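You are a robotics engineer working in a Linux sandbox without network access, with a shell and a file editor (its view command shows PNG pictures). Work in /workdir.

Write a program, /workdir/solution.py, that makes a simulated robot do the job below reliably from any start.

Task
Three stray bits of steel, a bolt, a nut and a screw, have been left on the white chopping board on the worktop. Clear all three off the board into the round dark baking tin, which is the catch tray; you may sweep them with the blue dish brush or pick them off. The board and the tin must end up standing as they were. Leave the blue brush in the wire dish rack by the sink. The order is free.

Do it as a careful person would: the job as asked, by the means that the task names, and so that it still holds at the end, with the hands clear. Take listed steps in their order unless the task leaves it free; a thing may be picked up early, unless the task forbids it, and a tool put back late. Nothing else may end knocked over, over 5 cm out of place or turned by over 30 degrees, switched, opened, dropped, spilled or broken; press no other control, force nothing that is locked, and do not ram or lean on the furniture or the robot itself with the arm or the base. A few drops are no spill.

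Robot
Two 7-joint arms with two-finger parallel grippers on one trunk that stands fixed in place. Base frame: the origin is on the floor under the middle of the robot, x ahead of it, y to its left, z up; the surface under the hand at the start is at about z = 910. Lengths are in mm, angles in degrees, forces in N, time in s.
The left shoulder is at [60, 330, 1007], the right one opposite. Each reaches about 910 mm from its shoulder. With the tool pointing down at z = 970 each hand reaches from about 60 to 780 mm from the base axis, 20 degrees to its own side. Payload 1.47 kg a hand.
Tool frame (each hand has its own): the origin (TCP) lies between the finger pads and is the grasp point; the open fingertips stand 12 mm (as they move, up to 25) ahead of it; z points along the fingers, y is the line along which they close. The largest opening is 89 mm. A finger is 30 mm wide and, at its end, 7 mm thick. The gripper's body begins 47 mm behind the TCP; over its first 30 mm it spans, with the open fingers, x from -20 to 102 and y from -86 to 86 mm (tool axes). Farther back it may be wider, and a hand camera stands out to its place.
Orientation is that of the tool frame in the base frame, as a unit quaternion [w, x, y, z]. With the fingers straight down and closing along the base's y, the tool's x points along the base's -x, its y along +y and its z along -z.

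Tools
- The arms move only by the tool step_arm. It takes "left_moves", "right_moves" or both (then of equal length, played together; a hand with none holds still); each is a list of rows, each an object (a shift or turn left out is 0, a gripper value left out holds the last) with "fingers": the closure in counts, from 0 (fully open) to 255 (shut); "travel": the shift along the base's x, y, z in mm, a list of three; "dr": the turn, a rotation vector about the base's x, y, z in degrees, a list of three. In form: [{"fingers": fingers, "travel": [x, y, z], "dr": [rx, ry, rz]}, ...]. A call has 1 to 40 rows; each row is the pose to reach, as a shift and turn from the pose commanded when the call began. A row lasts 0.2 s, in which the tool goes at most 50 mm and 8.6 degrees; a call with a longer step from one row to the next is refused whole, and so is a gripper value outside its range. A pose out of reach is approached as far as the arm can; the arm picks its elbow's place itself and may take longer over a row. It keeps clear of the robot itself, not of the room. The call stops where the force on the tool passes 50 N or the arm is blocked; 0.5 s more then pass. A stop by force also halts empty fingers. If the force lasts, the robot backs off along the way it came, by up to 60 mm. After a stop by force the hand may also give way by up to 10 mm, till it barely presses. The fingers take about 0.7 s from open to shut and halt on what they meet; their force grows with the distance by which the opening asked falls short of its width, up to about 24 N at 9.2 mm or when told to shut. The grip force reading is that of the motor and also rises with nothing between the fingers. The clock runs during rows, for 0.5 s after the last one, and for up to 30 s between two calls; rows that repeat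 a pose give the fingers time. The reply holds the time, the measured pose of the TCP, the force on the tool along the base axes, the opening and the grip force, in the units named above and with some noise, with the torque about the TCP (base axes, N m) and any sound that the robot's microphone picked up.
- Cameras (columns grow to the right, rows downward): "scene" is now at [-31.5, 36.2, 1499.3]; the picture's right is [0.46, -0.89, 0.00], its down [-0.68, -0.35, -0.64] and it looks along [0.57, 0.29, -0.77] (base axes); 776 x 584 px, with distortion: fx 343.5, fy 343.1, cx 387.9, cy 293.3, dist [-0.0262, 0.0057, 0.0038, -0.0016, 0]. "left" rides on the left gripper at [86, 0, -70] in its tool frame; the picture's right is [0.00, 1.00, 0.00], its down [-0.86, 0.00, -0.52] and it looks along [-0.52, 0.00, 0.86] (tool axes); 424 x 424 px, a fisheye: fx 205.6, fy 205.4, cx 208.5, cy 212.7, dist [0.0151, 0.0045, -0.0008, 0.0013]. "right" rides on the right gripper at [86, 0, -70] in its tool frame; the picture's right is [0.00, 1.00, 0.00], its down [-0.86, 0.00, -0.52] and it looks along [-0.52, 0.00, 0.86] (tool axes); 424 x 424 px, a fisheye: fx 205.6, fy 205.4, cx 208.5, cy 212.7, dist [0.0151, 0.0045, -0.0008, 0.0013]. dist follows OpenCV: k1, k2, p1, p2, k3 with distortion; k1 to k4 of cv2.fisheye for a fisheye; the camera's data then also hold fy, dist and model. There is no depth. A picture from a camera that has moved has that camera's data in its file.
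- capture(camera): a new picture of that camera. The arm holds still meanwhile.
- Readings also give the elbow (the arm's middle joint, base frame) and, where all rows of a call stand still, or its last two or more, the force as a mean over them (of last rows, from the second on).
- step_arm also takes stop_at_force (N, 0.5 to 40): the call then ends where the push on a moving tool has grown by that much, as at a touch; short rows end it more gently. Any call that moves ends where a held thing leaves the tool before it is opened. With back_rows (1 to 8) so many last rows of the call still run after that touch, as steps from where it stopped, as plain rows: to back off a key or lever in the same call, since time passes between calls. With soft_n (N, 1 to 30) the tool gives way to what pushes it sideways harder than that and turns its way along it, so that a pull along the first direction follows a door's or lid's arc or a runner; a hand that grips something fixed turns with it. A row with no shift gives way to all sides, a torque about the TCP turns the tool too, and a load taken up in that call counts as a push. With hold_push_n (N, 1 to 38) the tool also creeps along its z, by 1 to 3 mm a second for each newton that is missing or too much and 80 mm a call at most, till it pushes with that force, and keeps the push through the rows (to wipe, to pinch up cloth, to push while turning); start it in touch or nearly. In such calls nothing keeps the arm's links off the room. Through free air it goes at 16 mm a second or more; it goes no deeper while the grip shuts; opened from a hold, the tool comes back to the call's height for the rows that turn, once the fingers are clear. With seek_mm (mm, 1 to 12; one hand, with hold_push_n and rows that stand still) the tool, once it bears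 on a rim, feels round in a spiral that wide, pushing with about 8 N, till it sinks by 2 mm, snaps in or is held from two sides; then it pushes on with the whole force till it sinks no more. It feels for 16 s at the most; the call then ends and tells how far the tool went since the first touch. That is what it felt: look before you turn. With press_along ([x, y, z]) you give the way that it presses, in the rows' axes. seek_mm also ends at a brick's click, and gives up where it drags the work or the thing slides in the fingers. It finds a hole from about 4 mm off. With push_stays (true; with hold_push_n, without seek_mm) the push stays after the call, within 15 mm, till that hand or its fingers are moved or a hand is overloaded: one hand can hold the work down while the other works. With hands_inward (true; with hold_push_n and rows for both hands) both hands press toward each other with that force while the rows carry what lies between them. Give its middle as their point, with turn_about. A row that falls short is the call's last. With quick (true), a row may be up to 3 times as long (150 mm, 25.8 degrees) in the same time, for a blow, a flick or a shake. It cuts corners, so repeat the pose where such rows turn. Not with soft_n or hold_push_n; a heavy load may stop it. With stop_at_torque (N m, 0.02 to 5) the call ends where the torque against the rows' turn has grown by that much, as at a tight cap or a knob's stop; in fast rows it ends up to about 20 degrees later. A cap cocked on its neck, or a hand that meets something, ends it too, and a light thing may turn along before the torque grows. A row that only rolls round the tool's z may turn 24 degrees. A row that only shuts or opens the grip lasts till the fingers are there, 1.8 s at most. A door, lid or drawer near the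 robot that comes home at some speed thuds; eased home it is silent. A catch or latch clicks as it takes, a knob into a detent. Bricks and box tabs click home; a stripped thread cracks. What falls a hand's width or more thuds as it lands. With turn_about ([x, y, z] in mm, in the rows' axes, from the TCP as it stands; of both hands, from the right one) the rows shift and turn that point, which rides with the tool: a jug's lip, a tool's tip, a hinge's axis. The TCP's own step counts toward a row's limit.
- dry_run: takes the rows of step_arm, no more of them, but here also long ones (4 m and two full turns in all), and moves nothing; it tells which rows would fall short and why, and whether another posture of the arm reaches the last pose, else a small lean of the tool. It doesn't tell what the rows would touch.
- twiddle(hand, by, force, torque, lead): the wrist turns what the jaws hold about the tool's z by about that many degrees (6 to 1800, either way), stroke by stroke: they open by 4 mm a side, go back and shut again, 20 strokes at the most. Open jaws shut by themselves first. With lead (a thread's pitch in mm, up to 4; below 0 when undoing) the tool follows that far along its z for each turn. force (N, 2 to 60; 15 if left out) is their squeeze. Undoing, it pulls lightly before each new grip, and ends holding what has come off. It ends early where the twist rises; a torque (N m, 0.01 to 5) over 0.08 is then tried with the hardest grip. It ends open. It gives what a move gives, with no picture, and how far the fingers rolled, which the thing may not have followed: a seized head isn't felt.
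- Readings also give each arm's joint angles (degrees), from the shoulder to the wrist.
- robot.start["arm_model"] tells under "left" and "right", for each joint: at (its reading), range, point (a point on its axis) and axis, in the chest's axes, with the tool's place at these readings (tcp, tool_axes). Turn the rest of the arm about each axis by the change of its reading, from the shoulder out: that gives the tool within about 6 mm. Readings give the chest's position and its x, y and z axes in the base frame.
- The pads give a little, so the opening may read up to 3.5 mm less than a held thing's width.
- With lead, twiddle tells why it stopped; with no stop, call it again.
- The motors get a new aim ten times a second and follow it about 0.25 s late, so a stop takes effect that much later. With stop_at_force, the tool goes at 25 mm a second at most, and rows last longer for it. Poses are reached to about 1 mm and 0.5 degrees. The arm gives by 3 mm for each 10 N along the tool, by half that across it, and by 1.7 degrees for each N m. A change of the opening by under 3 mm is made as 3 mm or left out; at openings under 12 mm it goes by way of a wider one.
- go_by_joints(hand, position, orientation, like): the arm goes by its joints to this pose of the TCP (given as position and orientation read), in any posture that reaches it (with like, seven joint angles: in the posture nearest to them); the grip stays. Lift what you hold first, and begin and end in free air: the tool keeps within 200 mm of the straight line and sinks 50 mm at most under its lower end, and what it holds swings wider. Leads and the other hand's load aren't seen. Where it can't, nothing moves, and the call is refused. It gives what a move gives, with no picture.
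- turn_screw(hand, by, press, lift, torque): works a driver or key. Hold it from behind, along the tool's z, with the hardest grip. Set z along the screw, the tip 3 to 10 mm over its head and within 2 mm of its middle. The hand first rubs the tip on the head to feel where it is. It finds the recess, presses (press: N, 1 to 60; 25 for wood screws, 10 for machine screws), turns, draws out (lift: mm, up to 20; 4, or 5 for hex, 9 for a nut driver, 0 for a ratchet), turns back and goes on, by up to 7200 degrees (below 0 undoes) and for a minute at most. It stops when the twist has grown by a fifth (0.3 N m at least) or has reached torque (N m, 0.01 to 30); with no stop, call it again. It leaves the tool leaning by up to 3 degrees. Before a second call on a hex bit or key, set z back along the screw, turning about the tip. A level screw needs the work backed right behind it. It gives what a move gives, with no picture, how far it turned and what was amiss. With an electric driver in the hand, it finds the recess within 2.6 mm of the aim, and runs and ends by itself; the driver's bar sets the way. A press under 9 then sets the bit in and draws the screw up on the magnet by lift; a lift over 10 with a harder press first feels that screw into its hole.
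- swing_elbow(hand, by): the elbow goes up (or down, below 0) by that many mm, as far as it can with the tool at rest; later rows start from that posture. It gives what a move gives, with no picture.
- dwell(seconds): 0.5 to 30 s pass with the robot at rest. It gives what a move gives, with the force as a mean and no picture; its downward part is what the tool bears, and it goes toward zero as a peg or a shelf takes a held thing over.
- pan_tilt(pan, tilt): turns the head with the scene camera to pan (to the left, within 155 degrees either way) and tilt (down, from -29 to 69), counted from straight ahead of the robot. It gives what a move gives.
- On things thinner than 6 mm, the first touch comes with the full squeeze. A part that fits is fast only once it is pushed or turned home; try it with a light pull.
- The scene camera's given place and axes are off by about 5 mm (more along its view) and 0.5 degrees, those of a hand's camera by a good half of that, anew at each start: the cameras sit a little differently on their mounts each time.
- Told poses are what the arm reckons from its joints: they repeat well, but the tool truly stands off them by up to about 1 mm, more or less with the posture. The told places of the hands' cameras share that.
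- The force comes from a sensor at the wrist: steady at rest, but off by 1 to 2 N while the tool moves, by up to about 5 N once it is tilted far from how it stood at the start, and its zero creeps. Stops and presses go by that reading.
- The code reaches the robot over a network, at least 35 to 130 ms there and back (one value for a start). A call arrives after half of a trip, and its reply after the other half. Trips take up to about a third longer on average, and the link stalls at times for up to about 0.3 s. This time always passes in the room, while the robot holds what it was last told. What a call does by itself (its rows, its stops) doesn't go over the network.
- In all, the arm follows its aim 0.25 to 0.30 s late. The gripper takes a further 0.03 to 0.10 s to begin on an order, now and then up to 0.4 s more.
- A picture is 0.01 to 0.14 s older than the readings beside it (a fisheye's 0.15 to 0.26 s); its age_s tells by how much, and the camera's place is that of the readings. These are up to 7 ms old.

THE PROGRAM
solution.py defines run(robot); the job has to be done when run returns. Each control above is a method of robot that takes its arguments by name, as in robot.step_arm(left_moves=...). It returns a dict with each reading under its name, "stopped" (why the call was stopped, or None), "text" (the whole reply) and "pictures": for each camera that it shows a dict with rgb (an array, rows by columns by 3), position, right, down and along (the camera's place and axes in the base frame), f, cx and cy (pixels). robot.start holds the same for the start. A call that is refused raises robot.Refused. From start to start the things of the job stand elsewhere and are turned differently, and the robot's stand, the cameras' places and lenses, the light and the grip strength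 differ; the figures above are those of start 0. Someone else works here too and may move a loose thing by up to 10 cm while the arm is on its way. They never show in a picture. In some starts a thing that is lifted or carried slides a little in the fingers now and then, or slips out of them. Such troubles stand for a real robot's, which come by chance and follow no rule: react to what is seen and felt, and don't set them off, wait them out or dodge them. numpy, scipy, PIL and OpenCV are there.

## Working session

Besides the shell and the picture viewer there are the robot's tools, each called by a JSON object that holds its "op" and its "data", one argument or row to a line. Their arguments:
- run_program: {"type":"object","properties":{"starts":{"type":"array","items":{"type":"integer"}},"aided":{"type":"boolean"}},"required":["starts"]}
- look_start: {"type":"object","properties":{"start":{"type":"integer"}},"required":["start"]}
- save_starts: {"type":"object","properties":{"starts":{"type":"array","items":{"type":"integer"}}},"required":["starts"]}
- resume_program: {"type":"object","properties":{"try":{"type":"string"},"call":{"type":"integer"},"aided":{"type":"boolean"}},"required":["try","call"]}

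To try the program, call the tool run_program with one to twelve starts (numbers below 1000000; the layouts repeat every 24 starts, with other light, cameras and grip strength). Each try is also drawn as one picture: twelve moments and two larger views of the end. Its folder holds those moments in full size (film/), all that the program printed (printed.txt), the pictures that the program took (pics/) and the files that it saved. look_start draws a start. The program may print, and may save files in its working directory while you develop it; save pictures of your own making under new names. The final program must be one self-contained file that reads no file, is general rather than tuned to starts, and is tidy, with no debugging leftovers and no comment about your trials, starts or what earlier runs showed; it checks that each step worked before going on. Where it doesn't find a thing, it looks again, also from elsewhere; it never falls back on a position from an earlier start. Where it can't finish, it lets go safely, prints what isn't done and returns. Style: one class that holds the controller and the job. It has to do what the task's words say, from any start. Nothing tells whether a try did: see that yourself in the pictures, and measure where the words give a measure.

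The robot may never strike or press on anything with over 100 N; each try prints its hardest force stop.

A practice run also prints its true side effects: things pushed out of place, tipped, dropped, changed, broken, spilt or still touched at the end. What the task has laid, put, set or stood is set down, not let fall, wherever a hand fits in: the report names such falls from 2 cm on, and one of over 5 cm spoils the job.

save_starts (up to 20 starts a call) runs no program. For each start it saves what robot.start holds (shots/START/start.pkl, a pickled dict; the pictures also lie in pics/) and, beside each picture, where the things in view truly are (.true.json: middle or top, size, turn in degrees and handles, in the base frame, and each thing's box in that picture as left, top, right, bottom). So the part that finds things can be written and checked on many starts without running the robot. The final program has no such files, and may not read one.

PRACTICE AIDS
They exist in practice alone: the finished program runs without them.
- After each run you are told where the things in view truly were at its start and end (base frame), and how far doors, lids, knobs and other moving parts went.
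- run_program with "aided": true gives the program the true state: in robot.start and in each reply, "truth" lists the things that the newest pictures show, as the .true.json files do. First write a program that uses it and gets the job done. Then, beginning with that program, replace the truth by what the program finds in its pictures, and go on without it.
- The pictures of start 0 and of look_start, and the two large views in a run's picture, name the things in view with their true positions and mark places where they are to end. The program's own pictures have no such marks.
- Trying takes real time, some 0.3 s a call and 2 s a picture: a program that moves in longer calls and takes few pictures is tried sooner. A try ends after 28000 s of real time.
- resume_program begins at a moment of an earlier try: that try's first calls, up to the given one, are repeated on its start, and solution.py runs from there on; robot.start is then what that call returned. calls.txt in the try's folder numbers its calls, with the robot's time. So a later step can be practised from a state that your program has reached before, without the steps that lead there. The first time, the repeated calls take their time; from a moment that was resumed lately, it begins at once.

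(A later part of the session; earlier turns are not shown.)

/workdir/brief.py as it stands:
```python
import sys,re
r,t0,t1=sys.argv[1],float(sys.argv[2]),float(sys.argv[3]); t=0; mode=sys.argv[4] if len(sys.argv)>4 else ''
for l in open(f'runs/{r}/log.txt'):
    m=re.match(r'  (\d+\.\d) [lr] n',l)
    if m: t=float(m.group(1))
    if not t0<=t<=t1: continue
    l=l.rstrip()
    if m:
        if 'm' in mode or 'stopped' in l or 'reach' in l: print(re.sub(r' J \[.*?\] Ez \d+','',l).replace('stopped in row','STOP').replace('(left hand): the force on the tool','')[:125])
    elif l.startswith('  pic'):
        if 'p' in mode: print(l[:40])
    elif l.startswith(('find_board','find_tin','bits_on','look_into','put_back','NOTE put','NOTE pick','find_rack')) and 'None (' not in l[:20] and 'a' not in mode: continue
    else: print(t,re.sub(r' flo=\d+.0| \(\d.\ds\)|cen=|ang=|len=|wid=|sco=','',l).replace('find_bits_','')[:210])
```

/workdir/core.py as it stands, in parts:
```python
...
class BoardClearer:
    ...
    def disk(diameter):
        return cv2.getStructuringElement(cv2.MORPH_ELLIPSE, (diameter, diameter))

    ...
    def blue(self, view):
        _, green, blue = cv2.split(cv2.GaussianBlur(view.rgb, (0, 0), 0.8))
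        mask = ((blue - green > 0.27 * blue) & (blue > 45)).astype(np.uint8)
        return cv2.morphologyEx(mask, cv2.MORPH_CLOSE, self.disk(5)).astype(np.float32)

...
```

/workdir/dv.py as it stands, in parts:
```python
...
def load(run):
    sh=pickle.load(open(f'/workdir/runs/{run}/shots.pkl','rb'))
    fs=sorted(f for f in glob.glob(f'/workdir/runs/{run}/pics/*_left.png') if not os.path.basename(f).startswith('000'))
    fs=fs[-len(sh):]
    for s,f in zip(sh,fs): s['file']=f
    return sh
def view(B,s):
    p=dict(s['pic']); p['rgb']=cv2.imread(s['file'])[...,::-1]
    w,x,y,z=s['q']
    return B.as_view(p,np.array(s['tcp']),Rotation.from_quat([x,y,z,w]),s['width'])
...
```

{"op": "run_program", "data": {
  "starts": [34,4,20,2],
  "aided": true
}}

```text
start 34: the program ran to its end; ended at 482 s after 256 calls; force stops 0; side effects: none; picture: runs/037_start34/film.png
truly, at the start (base frame, mm): bolt middle [507.0, 270.0, 926.0], turned -90.0 degrees; sandwich tin middle [470.0, -10.0, 933.0], turned 43.0 degrees; steel nut middle [427.0, 270.0, 924.0], turned -90.0 degrees; dish brush middle [497.0, 441.0, 930.0], turned -27.0 degrees; dish rack top [540.0, 680.0, 941.0], turned 0.0 degrees; chopping board middle [467.0, 240.0, 915.0], turned 0.0 degrees
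truly, at the end (base frame, mm): bolt middle [507.0, 270.0, 926.0], turned -90.0 degrees; sandwich tin middle [470.0, -10.0, 933.0], turned 43.0 degrees; steel nut middle [427.0, 270.0, 924.0], turned -90.0 degrees; steel screw middle [467.0, 200.0, 925.0], turned -90.0 degrees; dish brush middle [534.0, 689.0, 960.0], turned -1.0 degrees; dish rack top [540.0, 680.0, 941.0], turned 0.0 degrees; chopping board middle [467.0, 240.0, 915.0], turned 0.0 degrees; gas hob front left knob middle [410.0, -490.0, 929.0], turned to 0.0 degrees (shut 0.0, open 160.0); kitchen roll middle [717.0, 436.0, 1043.0], turned -90.0 degrees; front left burner cap middle [515.0, -320.0, 940.0], turned -90.0 degrees; front left pan support middle [515.0, -320.0, 938.0], turned -90.0 degrees; gas hob back left knob middle [410.0, -556.0, 929.0], turned to 0.0 degrees (shut 0.0, open 160.0); dishwasher power button middle [354.0, 356.0, 794.0], slid to -0.0 (shut 0.0, open 3.0); kitchen roll holder middle [732.0, 425.0, 1084.0], turned -90.0 degrees; gas hob back right knob middle [410.0, -622.0, 929.0], turned to 0.0 degrees (shut 0.0, open 160.0); oven function knob middle [345.0, -280.0, 792.0], turned to 0.0 degrees (shut 0.0, open 180.0)
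truly, parts that move: gas hob front left knob turns from 0 (shut) to 160 (open) degrees: 0 at the start, 0 to 0 on the way, 0 at the end; gas hob back left knob turns from 0 (shut) to 160 (open) degrees: 0 at the start, 0 to 0 on the way, 0 at the end; gas hob back right knob turns from 0 (shut) to 160 (open) degrees: 0 at the start, 0 to 0 on the way, 0 at the end; oven function knob turns from 0 (shut) to 180 (open) degrees: 0 at the start, 0 to 0 on the way, 0 at the end; oven temperature knob turns from 0 (shut) to 260 (open) degrees: 0 at the start, 0 to 0 on the way, 0 at the end; gas hob front right knob turns from 0 (shut) to 160 (open) degrees: 0 at the start, 0 to 0 on the way, 0 at the end; tap lever turns from 0 (shut) to 60 (open) degrees: -0 at the start, -0 to -0 on the way, -0 at the end; tap spout turns from 0 (shut) to 100 (open) degrees: 0 at the start, 0 to 0 on the way, 0 at the end
t3 92 80[T0 dz-7 z995 w16] 81[T1 dz-8 z1105 w16] down >(-5,-57,961)y-1T1 => True (-5,-57,961)y-1T1
  out 90 down >(-66,-309,930)y-1T0
t106 91 88 88 down >(-7,-55,960)y-1T4 => True (-9,-55,960)y-1T4
  out 89 down >(-67,-308,930)y-1T4
t210 91 86 88 down 33[T4 dz-64 z1025 w0] >(-1,-54,961)y-1T4 => True (-1,-54,961)y-1T4
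  out 89 down >(-64,-309,930)y-1T0
t311 93 91 93 down >(-10,-55,960)y-1T4 => True (-10,-55,960)y-1T4
  out 87 down >(-65,-308,930)y-1T4
t416 91 88 88 down >(-8,-57,960)y-1T1 => True (-8,-57,960)y-1T1

start 4: the program ran to its end; ended at 594 s after 330 calls; force stops 0; side effects: none; picture: runs/037_start4/film.png
truly, at the start (base frame, mm): bolt middle [485.0, 270.0, 926.0], turned -90.0 degrees; sandwich tin middle [546.0, -39.0, 933.0], turned 65.0 degrees; steel nut middle [405.0, 270.0, 924.0], turned -90.0 degrees; steel screw middle [445.0, 200.0, 925.0], turned -90.0 degrees; dish brush middle [474.0, 446.0, 930.0], turned 161.0 degrees; dish rack top [540.0, 680.0, 941.0], turned 0.0 degrees; chopping board middle [445.0, 240.0, 915.0], turned 0.0 degrees; dishwasher start button middle [354.0, 45.0, 794.0], slid to -0.0 (shut 0.0, open 3.0); dishwasher programme button middle [354.0, 101.0, 794.0], slid to -0.0 (shut 0.0, open 3.0); dishwasher power button middle [354.0, 356.0, 794.0], slid to -0.0 (shut 0.0, open 3.0)
truly, at the end (base frame, mm): bolt middle [485.0, 270.0, 926.0], turned -90.0 degrees; sandwich tin middle [546.0, -39.0, 933.0], turned 65.0 degrees; steel nut middle [405.0, 270.0, 924.0], turned -90.0 degrees; steel screw middle [445.0, 200.0, 925.0], turned -90.0 degrees; dish brush middle [543.0, 692.0, 961.0], turned 180.0 degrees; dish rack top [540.0, 680.0, 941.0], turned 0.0 degrees; chopping board middle [445.0, 240.0, 915.0], turned 0.0 degrees; gas hob front left knob middle [410.0, -490.0, 929.0], turned to 0.0 degrees (shut 0.0, open 160.0); front left burner cap middle [515.0, -320.0, 940.0], turned -90.0 degrees; kitchen roll middle [695.0, 436.0, 1043.0], turned -90.0 degrees; front left pan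 support middle [515.0, -320.0, 938.0], turned -90.0 degrees; gas hob back left knob middle [410.0, -556.0, 929.0], turned to 0.0 degrees (shut 0.0, open 160.0); dishwasher power button middle [354.0, 356.0, 794.0], slid to -0.0 (shut 0.0, open 3.0); kitchen roll holder middle [710.0, 425.0, 1084.0], turned -90.0 degrees; oven function knob middle [345.0, -280.0, 792.0], turned to 0.0 degrees (shut 0.0, open 180.0); oven temperature knob middle [345.0, -455.0, 792.0], turned to 0.0 degrees (shut 0.0, open 260.0)
truly, parts that move: dishwasher start button slides from 0 (shut) to 3 (open) mm: -0 at the start, -0 to -0 on the way, -0 at the end; dishwasher programme button slides from 0 (shut) to 3 (open) mm: -0 at the start, -0 to -0 on the way, -0 at the end; dishwasher power button slides from 0 (shut) to 3 (open) mm: -0 at the start, -0 to -0 on the way, -0 at the end; gas hob front left knob turns from 0 (shut) to 160 (open) degrees: 0 at the start, 0 to 0 on the way, 0 at the end; gas hob back left knob turns from 0 (shut) to 160 (open) degrees: 0 at the start, 0 to 0 on the way, 0 at the end; oven function knob turns from 0 (shut) to 180 (open) degrees: 0 at the start, 0 to 0 on the way, 0 at the end; gas hob back right knob turns from 0 (shut) to 160 (open) degrees: 0 at the start, 0 to 0 on the way, 0 at the end; oven temperature knob turns from 0 (shut) to 260 (open) degrees: 0 at the start, 0 to 0 on the way, 0 at the end
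t3 44[T14 dz-44 z1002 w17] down >(-87,-319,930)y161T0 SLIP @71.5 [ 420.5  445.6 1001.9] 95 92 91 down >(0,-80,960)y179T4 => True (0,-80,960)y179T4
  out 53[T46 dz-13 z1104 w17] down 71[T21 dz-22 z1022 w17] SWING >(4,-76,961)y178T1 94 down >(-53,-311,930)y180T4
t211 94 94 93 down >(5,-59,961)y-180T1 => True (5,-57,961)y-180T1
  out 89 down >(-51,-310,930)y-180T0
t318 96 95 94 down >(5,-58,961)y180T1 => True (5,-58,961)y180T1
  out 92 down >(-55,-310,930)y-180T0
t424 93 94 93 down >(5,-57,961)y180T1 => True (5,-57,961)y180T1
  out 92 down >(-52,-310,930)y-180T0
t529 96 95 93 down >(5,-58,961)y180T1 => True (5,-58,961)y180T1

start 20: the program ran to its end; ended at 548 s after 302 calls; force stops 0; side effects: none; picture: runs/037_start20/film.png
truly, at the start (base frame, mm): bolt middle [528.0, 270.0, 926.0], turned -90.0 degrees; sandwich tin middle [505.0, -67.0, 933.0], turned 16.0 degrees; steel nut middle [448.0, 270.0, 924.0], turned -90.0 degrees; steel screw middle [488.0, 200.0, 925.0], turned -90.0 degrees; dish brush middle [488.0, 420.0, 930.0], turned 0.0 degrees; dish rack top [590.0, 680.0, 941.0], turned 0.0 degrees; chopping board middle [488.0, 240.0, 915.0], turned 0.0 degrees; dishwasher start button middle [404.0, 45.0, 794.0], slid to -0.0 (shut 0.0, open 3.0); dishwasher programme button middle [404.0, 101.0, 794.0], slid to -0.0 (shut 0.0, open 3.0)
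truly, at the end (base frame, mm): bolt middle [528.0, 270.0, 926.0], turned -90.0 degrees; sandwich tin middle [505.0, -67.0, 933.0], turned 16.0 degrees; steel nut middle [448.0, 270.0, 924.0], turned -90.0 degrees; steel screw middle [488.0, 200.0, 925.0], turned -90.0 degrees; dish brush middle [575.0, 694.0, 960.0], turned -1.0 degrees; dish rack top [590.0, 680.0, 941.0], turned 0.0 degrees; chopping board middle [488.0, 240.0, 915.0], turned 0.0 degrees; gas hob front left knob middle [460.0, -490.0, 929.0], turned to 0.0 degrees (shut 0.0, open 160.0); gas hob back left knob middle [460.0, -556.0, 929.0], turned to 0.0 degrees (shut 0.0, open 160.0); front left burner cap middle [565.0, -320.0, 940.0], turned -90.0 degrees; dishwasher power button middle [404.0, 356.0, 794.0], slid to -0.0 (shut 0.0, open 3.0); kitchen roll middle [738.0, 436.0, 1043.0], turned -90.0 degrees; front left pan support middle [565.0, -320.0, 938.0], turned -90.0 degrees; oven function knob middle [395.0, -280.0, 792.0], turned to 0.0 degrees (shut 0.0, open 180.0); oven temperature knob middle [395.0, -455.0, 792.0], turned to 0.0 degrees (shut 0.0, open 260.0); gas hob back right knob middle [460.0, -622.0, 929.0], turned to 0.0 degrees (shut 0.0, open 160.0)
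truly, parts that move: dishwasher start button slides from 0 (shut) to 3 (open) mm: -0 at the start, -0 to -0 on the way, -0 at the end; dishwasher programme button slides from 0 (shut) to 3 (open) mm: -0 at the start, -0 to -0 on the way, -0 at the end; gas hob front left knob turns from 0 (shut) to 160 (open) degrees: 0 at the start, 0 to 0 on the way, 0 at the end; gas hob back left knob turns from 0 (shut) to 160 (open) degrees: 0 at the start, 0 to 0 on the way, 0 at the end; oven function knob turns from 0 (shut) to 180 (open) degrees: 0 at the start, 0 to 0 on the way, 0 at the end; oven temperature knob turns from 0 (shut) to 260 (open) degrees: 0 at the start, 0 to 0 on the way, 0 at the end; gas hob back right knob turns from 0 (shut) to 160 (open) degrees: 0 at the start, 0 to 0 on the way, 0 at the end; gas hob front right knob turns from 0 (shut) to 160 (open) degrees: 0 at the start, 0 to 0 on the way, 0 at the end
t3 89 86 87 down >(-17,-55,960)y-1T1 => True (-19,-57,960)y-1T1
  out 95 down >(-65,-308,930)y-2T4
t110 90 83[T10 dz-3 z995 w17] 77[T11 dz-2 z1105 w17] down >(-10,-56,960)y-1T1 => True (-12,-58,960)y-1T1
  out 93 down >(-68,-308,930)y-2T4
t219 91 87 SLIP @255.2 [ 542.6  455.1 1104.5] down >(-61,-294,930)y1T4 89 83[T15 dz-1 z995 w17] 81[T14 dz-0 z1103 w17] down >(-10,-55,960)y-1T1 => True (-10,-55,960)y-1T1
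  out 93 down >(-69,-308,930)y-2T4
t364 92 84[T8 dz-3 z995 w17] 78[T8 dz-2 z1104 w17] down >(-8,-53,960)y-1T4 => True (-8,-53,960)y-1T4
  out 94 down >(-68,-308,930)y-2T4
t477 93 86 82[T10 dz-2 z1104 w17] down >(-13,-54,960)y-1T4 => True (-13,-56,960)y-1T4

start 2: the program ran to its end; ended at 574 s after 318 calls; force stops 0; side effects: none; picture: runs/037_start2/film.png
truly, at the start (base frame, mm): bolt middle [527.0, 270.0, 926.0], turned -90.0 degrees; sandwich tin middle [666.0, -39.0, 933.0], turned 168.0 degrees; steel nut middle [447.0, 270.0, 924.0], turned -90.0 degrees; steel screw middle [487.0, 200.0, 925.0], turned -90.0 degrees; dish brush middle [487.0, 420.0, 930.0], turned 0.0 degrees; dish rack top [590.0, 680.0, 941.0], turned 0.0 degrees; chopping board middle [487.0, 240.0, 915.0], turned 0.0 degrees; dishwasher start button middle [404.0, 45.0, 794.0], slid to -0.0 (shut 0.0, open 3.0)
truly, at the end (base frame, mm): bolt middle [527.0, 270.0, 926.0], turned -90.0 degrees; sandwich tin middle [666.0, -39.0, 933.0], turned 168.0 degrees; steel nut middle [447.0, 270.0, 924.0], turned -90.0 degrees; steel screw middle [487.0, 200.0, 925.0], turned -90.0 degrees; dish brush middle [588.0, 686.0, 960.0], turned 0.0 degrees; dish rack top [590.0, 678.0, 941.0], turned 0.0 degrees; chopping board middle [487.0, 240.0, 915.0], turned 0.0 degrees; kitchen roll middle [737.0, 436.0, 1043.0], turned -90.0 degrees; gas hob front left knob middle [460.0, -490.0, 929.0], turned to 0.0 degrees (shut 0.0, open 160.0); kitchen roll holder middle [752.0, 425.0, 1084.0], turned -90.0 degrees; gas hob back left knob middle [460.0, -556.0, 929.0], turned to 0.0 degrees (shut 0.0, open 160.0); front left burner cap middle [565.0, -320.0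, 940.0], turned -90.0 degrees; front left pan support middle [565.0, -320.0, 938.0], turned -90.0 degrees; dishwasher programme button middle [404.0, 101.0, 794.0], slid to -0.0 (shut 0.0, open 3.0); gas hob back right knob middle [460.0, -622.0, 929.0], turned to 0.0 degrees (shut 0.0, open 160.0)
truly, parts that move: dishwasher start button slides from 0 (shut) to 3 (open) mm: -0 at the start, -0 to -0 on the way, -0 at the end; gas hob front left knob turns from 0 (shut) to 160 (open) degrees: 0 at the start, 0 to 0 on the way, 0 at the end; gas hob back left knob turns from 0 (shut) to 160 (open) degrees: 0 at the start, 0 to 0 on the way, 0 at the end; gas hob back right knob turns from 0 (shut) to 160 (open) degrees: 0 at the start, 0 to 0 on the way, 0 at the end; tap lever turns from 0 (shut) to 60 (open) degrees: -0 at the start, -0 to -0 on the way, -0 at the end; tap spout turns from 0 (shut) to 100 (open) degrees: 0 at the start, 0 to 0 on the way, 0 at the end; dishwasher programme button slides from 0 (shut) to 3 (open) mm: -0 at the start, -0 to -0 on the way, -0 at the end; third second corner socket switch turns from -7 (shut) to 7 (open) degrees: 7 at the start, 7 to 7 on the way, 7 at the end
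t3 SLIP @31.8 [ 516.8  421.1 1001.8] 94 93 93 down >(-3,-56,960)y0T1 => True (-3,-56,960)y0T1
  out SLIP @114.5 [ 604.9  685.4 1104.2] 91 down >(-59,-311,930)y0T0
t160 91 80[T7 dz-5 z995 w16] 76[T7 dz-5 z1106 w16] down >(-1,-56,960)y0T4 => True (-1,-56,960)y0T4
  out 90 down >(-54,-310,930)y-1T4
t262 90 82[T9 dz-4 z995 w17] 78[T10 dz-4 z1104 w17] down >(-1,-55,960)y1T4 => True (-1,-55,960)y1T4
  out SLIP @340.8 [ 607.5  686.4 1049. ] SLIP @364.5 [ 600.7  689.1 1104.6] 91 down >(-50,-312,930)y-1T0
t411 93 82[T12 dz-4 z996 w16] 81[T12 dz-4 z1104 w16] down >(1,-57,961)y1T1 => True (1,-57,961)y1T1
  out 91 down >(-54,-311,930)y-1T0
t509 90 79[T10 dz-4 z994 w16] 78[T10 dz-5 z1106 w16] down >(2,-56,960)y0T4 => True (2,-56,960)y0T4
```

```bash
cd /workdir && grep -h "^IOU\|^pick_brush\|^grip" -B1 runs/037_start20/log.txt | grep -v "^--\|pic " | sed "s/'name': 'dish brush', //; s/'size': \[250.0, 50.0, 39.0\], //; s/ J \[.*//" | cut -c1-170 | sed -n 1,48p
```

```text
  32.4 l n2 [533.4, 424.8, 938.1] F [0.1, 0.4, -0.1] w 17.7 20.7
grip -> True (0.0s)
  34.0 l n4 [533.3, 425.0, 1002.0] F [0.0, 0.5, -0.8] w 17.7 20.8
pick_brush -> {cen=[505.5 425.4] ang=179.2 len=209.4 wid=38.0 hei=944.8 slo=0.00 to_=[ 1. -0.] off=28.0 as_=424p} (0.1s)
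IOU 0.886001 {'centre': [488.0, 425.0, 994.0], 'yaw': 0.0, 'tilt': 4, 'foot_top_z': [972.0, 1015.0], 'handles': [[423.0, 424.0, 987.0]]}
IOU 0.8578777 {'centre': [497.0, 456.0, 984.0], 'yaw': -1.0, 'tilt': 4, 'foot_top_z': [957.0, 1011.0], 'handles': [[432.0, 456.0, 974.0]]}
IOU 0.86509526 {'centre': [496.0, 455.0, 1095.0], 'yaw': -1.0, 'tilt': 4, 'foot_top_z': [1068.0, 1122.0], 'handles': [[432.0, 455.0, 1085.0]]}
  84.6 l n2 [601.4, 695.6, 970.0] F [0.0, 0.4, -0.5] w 16.7 20.6
grip -> True (0.0s)
  87.0 l n7 [601.5, 695.3, 1105.1] F [0.0, 0.4, -1.0] w 16.7 20.7
pick_brush -> {cen=[577.2 698.2] ang=179.1 len=230.0 wid=40.0 hei=968.0 slo=0.00 to_=[ 1. -0.] off=28.0 as_=424p} (0.1s)
IOU 0.9451966 {'centre': [569.0, 697.0, 1096.0], 'yaw': -3.0, 'tilt': 5, 'foot_top_z': [1072.0, 1120.0], 'handles': [[504.0, 698.0, 1088.0]]}
  142.1 l n2 [560.6, 447.0, 939.0] F [0.3, 0.2, -0.4] w 16.7 20.8
grip -> True (0.0s)
  143.7 l n4 [560.3, 447.3, 1001.7] F [0.3, 0.4, -1.1] w 16.7 20.6
pick_brush -> {cen=[536.1 447.4] ang=178.3 len=219.4 wid=40.0 hei=939.5 slo=0.00 to_=[ 1. -0.] off=28.0 as_=424p} (0.1s)
IOU 0.9005958 {'centre': [522.0, 449.0, 993.0], 'yaw': -2.0, 'tilt': 3, 'foot_top_z': [971.0, 1015.0], 'handles': [[457.0, 450.0, 987.0]]}
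IOU 0.8252343 {'centre': [502.0, 455.0, 992.0], 'yaw': -1.0, 'tilt': 10, 'foot_top_z': [950.0, 1034.0], 'handles': [[437.0, 455.0, 996.0]]}
IOU 0.77417004 {'centre': [502.0, 455.0, 1103.0], 'yaw': -1.0, 'tilt': 11, 'foot_top_z': [1060.0, 1146.0], 'handles': [[436.0, 455.0, 1108.0]]}
  193.9 l n2 [609.5, 694.4, 971.2] F [-0.3, 0.6, -0.9] w 16.7 20.8
grip -> True (0.0s)
  196.1 l n7 [610.1, 694.3, 1104.2] F [-0.1, 0.7, -1.9] w 16.7 20.6
pick_brush -> {cen=[585.4 697.9] ang=178.6 len=228.1 wid=40.1 hei=969.0 slo=0.00 to_=[ 1. -0.] off=28.0 as_=424p} (0.1s)
IOU 0.9294978 {'centre': [576.0, 696.0, 1094.0], 'yaw': -3.0, 'tilt': 5, 'foot_top_z': [1071.0, 1117.0], 'handles': [[512.0, 697.0, 1087.0]]}
  251.0 l n2 [559.0, 446.2, 938.5] F [-0.1, 0.2, 1.5] w 16.7 21.0
grip -> True (0.0s)
  252.6 l n4 [558.4, 446.3, 1001.2] F [0.5, 0.4, -1.0] w 16.7 21.1
pick_brush -> {cen=[533.4 447.7] ang=178.1 len=218.3 wid=41.5 hei=939.1 slo=0.00 to_=[ 1. -0.] off=28.0 as_=424p} (0.1s)
IOU 0.9102703 {'centre': [520.0, 447.0, 993.0], 'yaw': -2.0, 'tilt': 5, 'foot_top_z': [971.0, 1015.0], 'handles': [[455.0, 449.0, 986.0]]}
IOU 0.8702926 {'centre': [504.0, 457.0, 992.0], 'yaw': -1.0, 'tilt': 9, 'foot_top_z': [954.0, 1030.0], 'handles': [[439.0, 457.0, 994.0]]}
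  286.0 l n2 [564.7, 463.9, 940.6] F [-0.1, 0.3, 1.6] w 16.7 21.3
grip -> True (0.0s)
  287.6 l n4 [564.3, 464.3, 1002.5] F [-0.2, 0.7, -0.8] w 16.7 20.7
pick_brush -> {cen=[542.2 462.1] ang=-179.1 len=213.6 wid=38.2 hei=942.9 slo=0.00 to_=[1. 0.] off=28.0 as_=424p} (0.1s)
IOU 0.8881125 {'centre': [527.0, 464.0, 991.0], 'yaw': 1.0, 'tilt': 4, 'foot_top_z': [970.0, 1013.0], 'handles': [[462.0, 462.0, 985.0]]}
IOU 0.8298287 {'centre': [504.0, 457.0, 994.0], 'yaw': -1.0, 'tilt': 15, 'foot_top_z': [943.0, 1044.0], 'handles': [[440.0, 457.0, 1004.0]]}
IOU 0.807392 {'centre': [504.0, 456.0, 1103.0], 'yaw': -1.0, 'tilt': 14, 'foot_top_z': [1052.0, 1153.0], 'handles': [[439.0, 457.0, 1113.0]]}
  338.3 l n2 [611.1, 698.0, 971.4] F [-0.4, 1.1, 0.4] w 16.7 21.5
grip -> True (0.0s)
  340.7 l n7 [611.7, 697.4, 1104.9] F [-0.3, 1.3, -1.5] w 16.7 21.1
pick_brush -> {cen=[587.4 700.5] ang=179.4 len=226.4 wid=39.9 hei=970.0 slo=0.00 to_=[ 1. -0.] off=28.0 as_=424p} (0.1s)
IOU 0.92671657 {'centre': [577.0, 698.0, 1094.0], 'yaw': -1.0, 'tilt': 6, 'foot_top_z': [1069.0, 1118.0], 'handles': [[512.0, 698.0, 1086.0]]}
  398.1 l n2 [557.3, 446.6, 937.7] F [-0.2, 1.0, -0.2] w 16.7 20.9
grip -> True (0.0s)
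  399.7 l n4 [557.1, 446.5, 1002.7] F [-0.2, 1.1, -1.1] w 16.7 20.6
pick_brush -> {cen=[532.7 447.3] ang=178.4 len=219.3 wid=41.1 hei=939.2 slo=0.00 to_=[ 1. -0.] off=28.0 as_=424p} (0.1s)
IOU 0.92360187 {'centre': [519.0, 448.0, 995.0], 'yaw': -1.0, 'tilt': 3, 'foot_top_z': [974.0, 1016.0], 'handles': [[454.0, 448.0, 988.0]]}
IOU 0.8353061 {'centre': [504.0, 457.0, 992.0], 'yaw': -1.0, 'tilt': 8, 'foot_top_z': [955.0, 1028.0], 'handles': [[439.0, 457.0, 994.0]]}
```

```bash
cd /workdir && python brief.py 037_start34 270 290 m | head -20; echo; python brief.py 037_start4 135 180 m | head -50; echo; python brief.py 037_start2 335 346 m
```

```text
  271.2 l n4 [469.8, 710.6, 1149.6] F [0.1, -0.3, -0.7] w 88.8 0.0
271.2 find_brush -> {[535.9 691.4] hei=963.8 178.8 slo=0.00 39.6 mis=0.75}
  274.7 l n13 [536.5, 690.7, 1105.8] F [0.5, 0.5, -0.4] w 50.8 0.0
274.7 refind_brush -> {[546.  689.7] 178.5 228.0 38.2 hei=963.8 slo=0.00 to_=[ 1. -0.]}
274.7 cramped -> False
  276.2 l n4 [572.3, 687.7, 1104.8] F [-0.3, 0.1, -0.6] w 50.8 0.1
  281.8 l n11 [572.6, 687.9, 980.6] F [-0.2, -0.1, -0.6] w 50.8 0.1
  285.1 l n18 [572.4, 688.0, 966.7] F [-0.5, -0.2, 0.0] w 50.8 0.1 STOP 13  changed by as much as was asked; the commanded po
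285.1 lower -> 966.7
  286.6 l n2 [572.5, 688.0, 970.2] F [-0.6, -0.2, -0.9] w 16.0 28.2
286.6 grip -> True
  288.8 l n7 [572.0, 688.0, 1104.2] F [0.0, 0.1, -1.4] w 16.0 27.5
288.8 pick_brush -> {[546.  689.7] 178.5 228.0 38.2 hei=963.8 slo=0.00 to_=[ 1. -0.] off=28.0 as_=424p}
288.8    MOVED dish brush [541.0, 690.0, 961.0] [541.0, 689.0, 1095.0] -1.0 3
288.8 IOU 0.8876469 {'name': 'dish brush', 'centre': [541.0, 689.0, 1095.0], 'size': [250.0, 50.0, 39.0], 'yaw': -1.0, 'tilt': 3, 'foot_top_z': [1073.0, 1118.0], 'handles': [[476.0, 690.0, 1088.0]]}

  139.2 l n10 [510.6, 679.7, 986.5] F [0.2, -0.3, 0.2] w 45.5 0.0
  143.0 l n18 [510.9, 680.3, 967.9] F [0.1, -0.5, 1.1] w 45.5 0.1 STOP 16  changed by as much as was asked; the commanded pos
143.0 lower -> 967.9
  144.5 l n2 [510.7, 680.0, 969.3] F [0.1, 0.4, 0.8] w 16.8 28.2
144.5 grip -> True
144.5    MOVED dish brush [538.0, 670.0, 960.0] [538.0, 678.0, 961.0] 179.0 1
  146.7 l n7 [510.8, 680.0, 1104.0] F [0.4, 0.0, -0.9] w 17.2 17.0
146.7 pick_brush -> {[539.4 675.8] 179.6 245.4 38.0 hei=967.7 slo=0.00 to_=[-1.  0.] off=-28.0 as_=424p}
146.7    MOVED dish brush [538.0, 678.0, 961.0] [541.0, 678.0, 1091.0] -173.0 46
146.7 IOU 0.52888685 {'name': 'dish brush', 'centre': [541.0, 678.0, 1091.0], 'size': [250.0, 50.0, 39.0], 'yaw': -173.0, 'tilt': 46, 'foot_top_z': [987.0, 1195.0], 'handles': [[590.0, 685.0, 1133.0]]}
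  147.6 l n1 [510.9, 679.9, 1104.5] F [0.0, -0.1, -0.8] w 17.2 28.2
  152.0 l n11 [511.2, 680.0, 1021.7] F [0.1, 0.0, -1.0] w 16.8 28.2 STOP 8  changed by as much as was asked; the commanded po
152.0 lower -> 1021.7
152.0    MOVED dish brush [541.0, 678.0, 1091.0] [543.0, 676.0, 1000.0] -178.0 21
152.0 IOU 0.7054762 {'name': 'dish brush', 'centre': [543.0, 676.0, 1000.0], 'size': [250.0, 50.0, 39.0], 'yaw': -178.0, 'tilt': 21, 'foot_top_z': [935.0, 1064.0], 'handles': [[606.0, 678.0, 1017.0]]}
  154.0 l n5 [496.8, 680.4, 1031.8] F [0.4, -0.1, -0.5] w 16.8 27.8
  154.8 l n1 [496.6, 680.4, 1028.4] F [0.3, 0.1, -0.7] w 16.8 27.5
  157.4 l n10 [496.3, 680.3, 1018.4] F [0.4, -0.1, 0.6] w 16.8 27.9 STOP 10  changed by as much as was asked; the commanded p
157.4 lower -> 1018.4
  162.0 l n20 [513.3, 679.2, 990.0] F [1.2, -2.3, 8.5] w 17.2 27.8
  163.1 l n2 [512.4, 680.0, 990.1] F [0.4, -0.1, -0.4] w 17.2 28.0 STOP 2  changed by as much as was asked; the commanded pos
163.1 lower -> 990.1
163.1 swing_level -> None
  164.1 l n1 [511.7, 679.4, 990.0] F [0.3, -0.1, 0.1] w 30.4 0.1
  165.7 l n5 [511.4, 680.2, 1104.3] F [0.3, 0.0, -0.2] w 30.4 0.2
165.7 set_brush_down -> None
165.7    MOVED dish brush [543.0, 676.0, 1000.0] [542.0, 674.0, 961.0] 178.0 1
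  169.3 l n14 [470.7, 610.3, 1150.2] F [0.3, -0.7, -0.6] w 88.8 0.1
  170.9 l n4 [469.2, 709.9, 1149.4] F [0.2, -0.8, -1.0] w 88.8 0.1
170.9 find_brush -> {[543.  679.8] hei=967.7 178.5 slo=0.00 41.8 mis=4.1}
  174.6 l n14 [542.4, 682.4, 1106.0] F [0.3, -0.1, 0.1] w 46.9 0.1
174.6 refind_brush -> {[544.4 679.7] 178.3 245.5 37.6 hei=967.7 slo=0.00 to_=[-1.  0.]}
174.6 cramped -> False
  176.1 l n4 [516.0, 683.0, 1104.6] F [0.2, -0.1, 0.0] w 46.9 0.0

  335.2 l n11 [607.4, 686.5, 979.2] F [-1.0, -0.1, 0.4] w 50.8 0.1
  338.0 l n18 [607.3, 686.9, 968.1] F [-0.9, -0.4, 0.8] w 50.8 0.3 STOP 11  changed by as much as was asked; the commanded po
338.0 lower -> 968.1
  339.4 l n2 [607.5, 686.9, 970.2] F [-0.8, -0.2, 0.2] w 17.3 28.0
339.4 grip -> True
  340.8 l n7 [607.5, 686.4, 1049.0] F [-1.1, -0.3, 0.4] w 0.0 22.9 STOP 5 (left hand): the held thing left the tool; the comm
340.8 NOTE STOP t=340.8 [ 607.5  686.4 1049. ] stopped in row 5 (left hand): the held thing left the tool; the commanded pose is now the
  341.8 l n1 [607.6, 686.6, 1048.6] F [-1.0, -0.3, 0.2] w 12.8 0.0
  343.0 l n3 [607.1, 686.6, 1103.7] F [-0.8, -0.2, -0.1] w 12.8 0.0
343.0 pick_brush -> None
```

```bash
cd /workdir && cat dv.py && cat > evheld.py <<'E'
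import glob,sys,numpy as np,cv2,pickle
from dv import *
import core
from scipy.spatial.transform import Rotation
B=core.BoardClearer(R)
def pairs(runs):
    for run in runs:
        sh=load(run); ref=None
        for i,s in enumerate(sh):
            if s['tag'].startswith('pick_brush') and s['width']<30 and (i+1<len(sh)) : ref=s
            elif s['tag'].startswith('sits') and ref is not None: yield run,i,ref,s
def local(s):
    t=s['truth']['dish brush']; w,x,y,z=s['q']; r=Rotation.from_quat([x,y,z,w])
    c=r.inv().apply(np.array(t['centre'])-s['tcp']); h=r.inv().apply(np.array(t['handles'][0])-s['tcp'])
    return c, c+(h-c)*125/65, c-(h-c)*125/65
if __name__=='__main__':
    tiles=[]
    for run,i,a,b in pairs([r.split('/')[1] for r in sorted(glob.glob('runs/037_*'))]):
        va,vb=view(B,a),view(B,b); ma,mb=B.blue(va),B.blue(vb)
        iou=np.minimum(ma,mb).sum()/np.maximum(ma,mb).sum()
        if iou<0.8:
            d=np.round(np.array(local(b))-local(a))[1:]
            print(run,i,round(iou,2),d.tolist())
            tiles.append(np.vstack([cv2.resize(np.uint8(x),(212,212)) for x in (va.rgb,vb.rgb,np.dstack([ma,mb,ma*mb])*255)]))
    cv2.imwrite('viz/a.png',np.hstack(tiles[:8])[...,::-1])
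E
python evheld.py
```

```text
import pickle,glob,os,cv2,numpy as np,importlib
from scipy.spatial.transform import Rotation
def load(run):
    sh=pickle.load(open(f'/workdir/runs/{run}/shots.pkl','rb'))
    fs=sorted(f for f in glob.glob(f'/workdir/runs/{run}/pics/*_left.png') if not os.path.basename(f).startswith('000'))
    fs=fs[-len(sh):]
    for s,f in zip(sh,fs): s['file']=f
    return sh
def view(B,s):
    p=dict(s['pic']); p['rgb']=cv2.imread(s['file'])[...,::-1]
    w,x,y,z=s['q']
    return B.as_view(p,np.array(s['tcp']),Rotation.from_quat([x,y,z,w]),s['width'])
class R: start={}Traceback (most recent call last):
  File "/workdir/evheld.py", line 25, in <module>
    cv2.imwrite('viz/a.png',np.hstack(tiles[:8])[...,::-1])
                            ~~~~~~~~~^^^^^^^^^^^
    return _nx.concatenate(arrs, 1, dtype=dtype, casting=casting)
           ~~~~~~~~~~~~~~~^^^^^^^^^^^^^^^^^^^^^^^^^^^^^^^^^^^^^^^
ValueError: need at least one array to concatenate
```

View /workdir/viz/a.png

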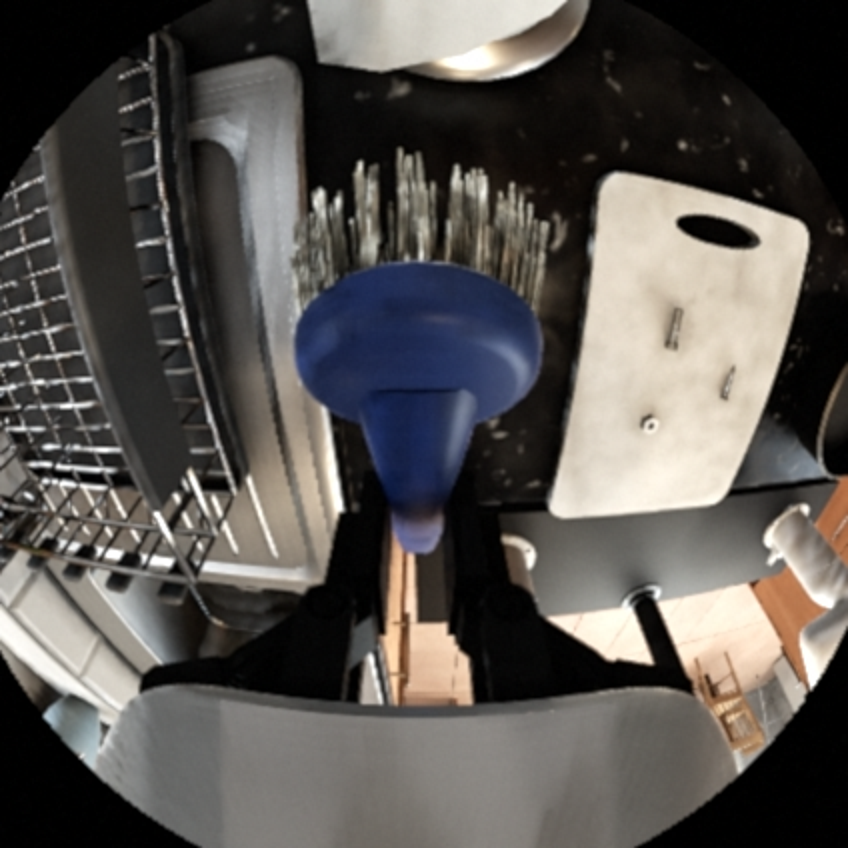

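```bash
cd /workdir && python -c "
from dv import *
for s in load('037_start20')[:14]: print(s['tag'],s['width'],s['file'][-14:])"; ls runs/037_start20/pics | wc -l; grep -c "  pic" runs/037_start20/log.txt
```

```text
look/survey/put_brush_away 88.7 s/004_left.png
look/survey/put_brush_away 88.7 s/006_left.png
look/survey/put_brush_away 88.7 s/009_left.png
look/survey/put_brush_away 88.7 s/011_left.png
look/pick_brush/g 50.7 s/017_left.png
look/pick_brush/g 50.7 s/019_left.png
look/pick_brush/g 17.7 s/026_left.png
look/sits/carry_brush 17.7 s/028_left.png
look/sits/carry_brush 17.3 s/030_left.png
look/sits/carry_brush 17.3 s/033_left.png
g/lay_in_rack/g 30.0 s/042_left.png
look/survey/put_brush_away 88.3 s/044_left.png
look/survey/put_brush_away 88.3 s/046_left.png
look/survey/run 88.3 s/049_left.png
212
103
```

```bash
cd /workdir && sed -i "s/s\['tag'\].startswith('pick_brush')/s['tag'].startswith('look\/pick_brush')/; s/s\['tag'\].startswith('sits')/s['tag'].startswith('look\/sits')/" evheld.py && python evheld.py
```

```text
037_start2 35 0.8 [[0.0, 0.0, -0.0], [-1.0, -2.0, 1.0]]
037_start2 36 0.76 [[1.0, 0.0, -1.0], [-1.0, -2.0, 1.0]]
037_start2 54 0.78 [[-0.0, -2.0, -2.0], [-1.0, 0.0, 3.0]]
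037_start2 97 0.79 [[0.0, -0.0, -1.0], [-1.0, -1.0, 2.0]]
037_start2 98 0.78 [[0.0, -0.0, -0.0], [-1.0, -1.0, 2.0]]
037_start20 29 0.77 [[-2.0, 1.0, -1.0], [1.0, -0.0, 0.0]]
037_start20 79 0.78 [[1.0, -1.0, -2.0], [-0.0, 1.0, 1.0]]
037_start34 45 0.33 [[4.0, -1.0, 50.0], [5.0, -2.0, 61.0]]
037_start4 7 0.44 [[-12.0, -2.0, 67.0], [1.0, 2.0, 9.0]]
037_start4 31 0.53 [[-28.0, -1.0, -89.0], [33.0, -1.0, 99.0]]
037_start4 32 0.71 [[1.0, 1.0, -31.0], [8.0, -2.0, 58.0]]
```

View /workdir/viz/a.png

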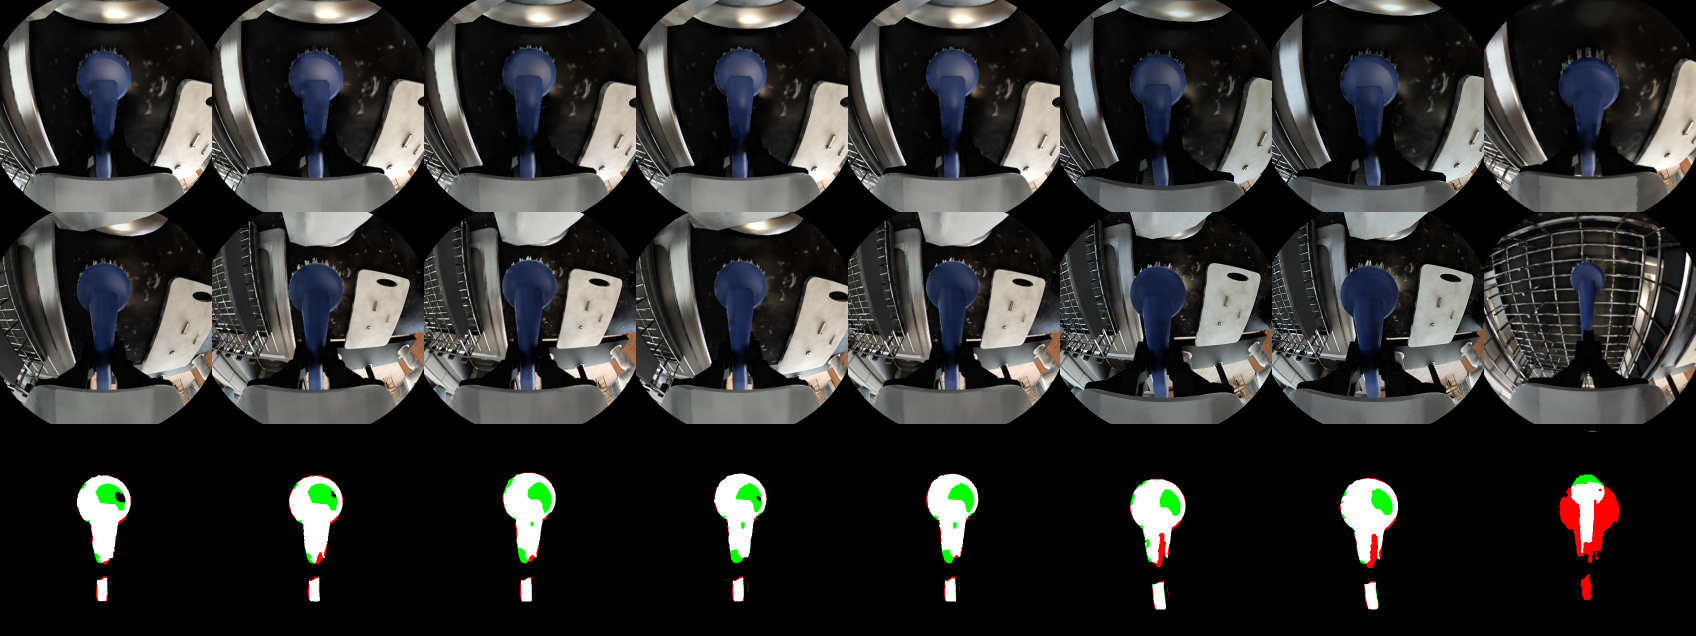

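```bash
cd /workdir && cat > evheld2.py <<'E'
from evheld import *
def mask(v,sat,lo,k):
    _, green, blue = cv2.split(cv2.GaussianBlur(v.rgb, (0, 0), 0.8))
    m=((blue - green > sat * blue) & (blue > lo)).astype(np.uint8)
    return cv2.morphologyEx(m, cv2.MORPH_CLOSE, B.disk(k))
def hull(v):
    m=cv2.morphologyEx(B.blue(v).astype(np.uint8),cv2.MORPH_OPEN,B.disk(7)); o=np.zeros_like(m); p=cv2.findNonZero(m)
    return cv2.fillConvexPoly(o,cv2.convexHull(p),1) if p is not None else o
opts={'c61':lambda v:mask(v,.27,45,61),'.2/30/5':lambda v:mask(v,.2,30,5),'.2/30/31':lambda v:mask(v,.2,30,31),'hull':hull}
res={k:([],[]) for k in opts}
for run,i,a,b in pairs([r.split('/')[1] for r in sorted(glob.glob('runs/037_*'))]):
    va,vb=view(B,a),view(B,b); d=np.abs(np.array(local(b))-local(a)).max()
    for k,f in opts.items():
        ma,mb=f(va),f(vb); res[k][int(d>15)].append(round(float(np.minimum(ma,mb).sum()/np.maximum(ma,mb).sum()),2))
for k,(u,m) in res.items(): print(k,len(u),sorted(u)[:5],np.median(u),m)
E
python evheld2.py
```

```text
c61 78 [0.89, 0.89, 0.89, 0.9, 0.9] 0.93 [0.33, 0.51, 0.56, 0.73]
.2/30/5 78 [0.87, 0.87, 0.87, 0.88, 0.89] 0.94 [0.33, 0.47, 0.57, 0.71]
.2/30/31 78 [0.9, 0.92, 0.92, 0.93, 0.93] 0.95 [0.33, 0.48, 0.57, 0.71]
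hull 78 [0.93, 0.93, 0.94, 0.95, 0.95] 0.98 [0.31, 0.62, 0.52, 0.73]
```

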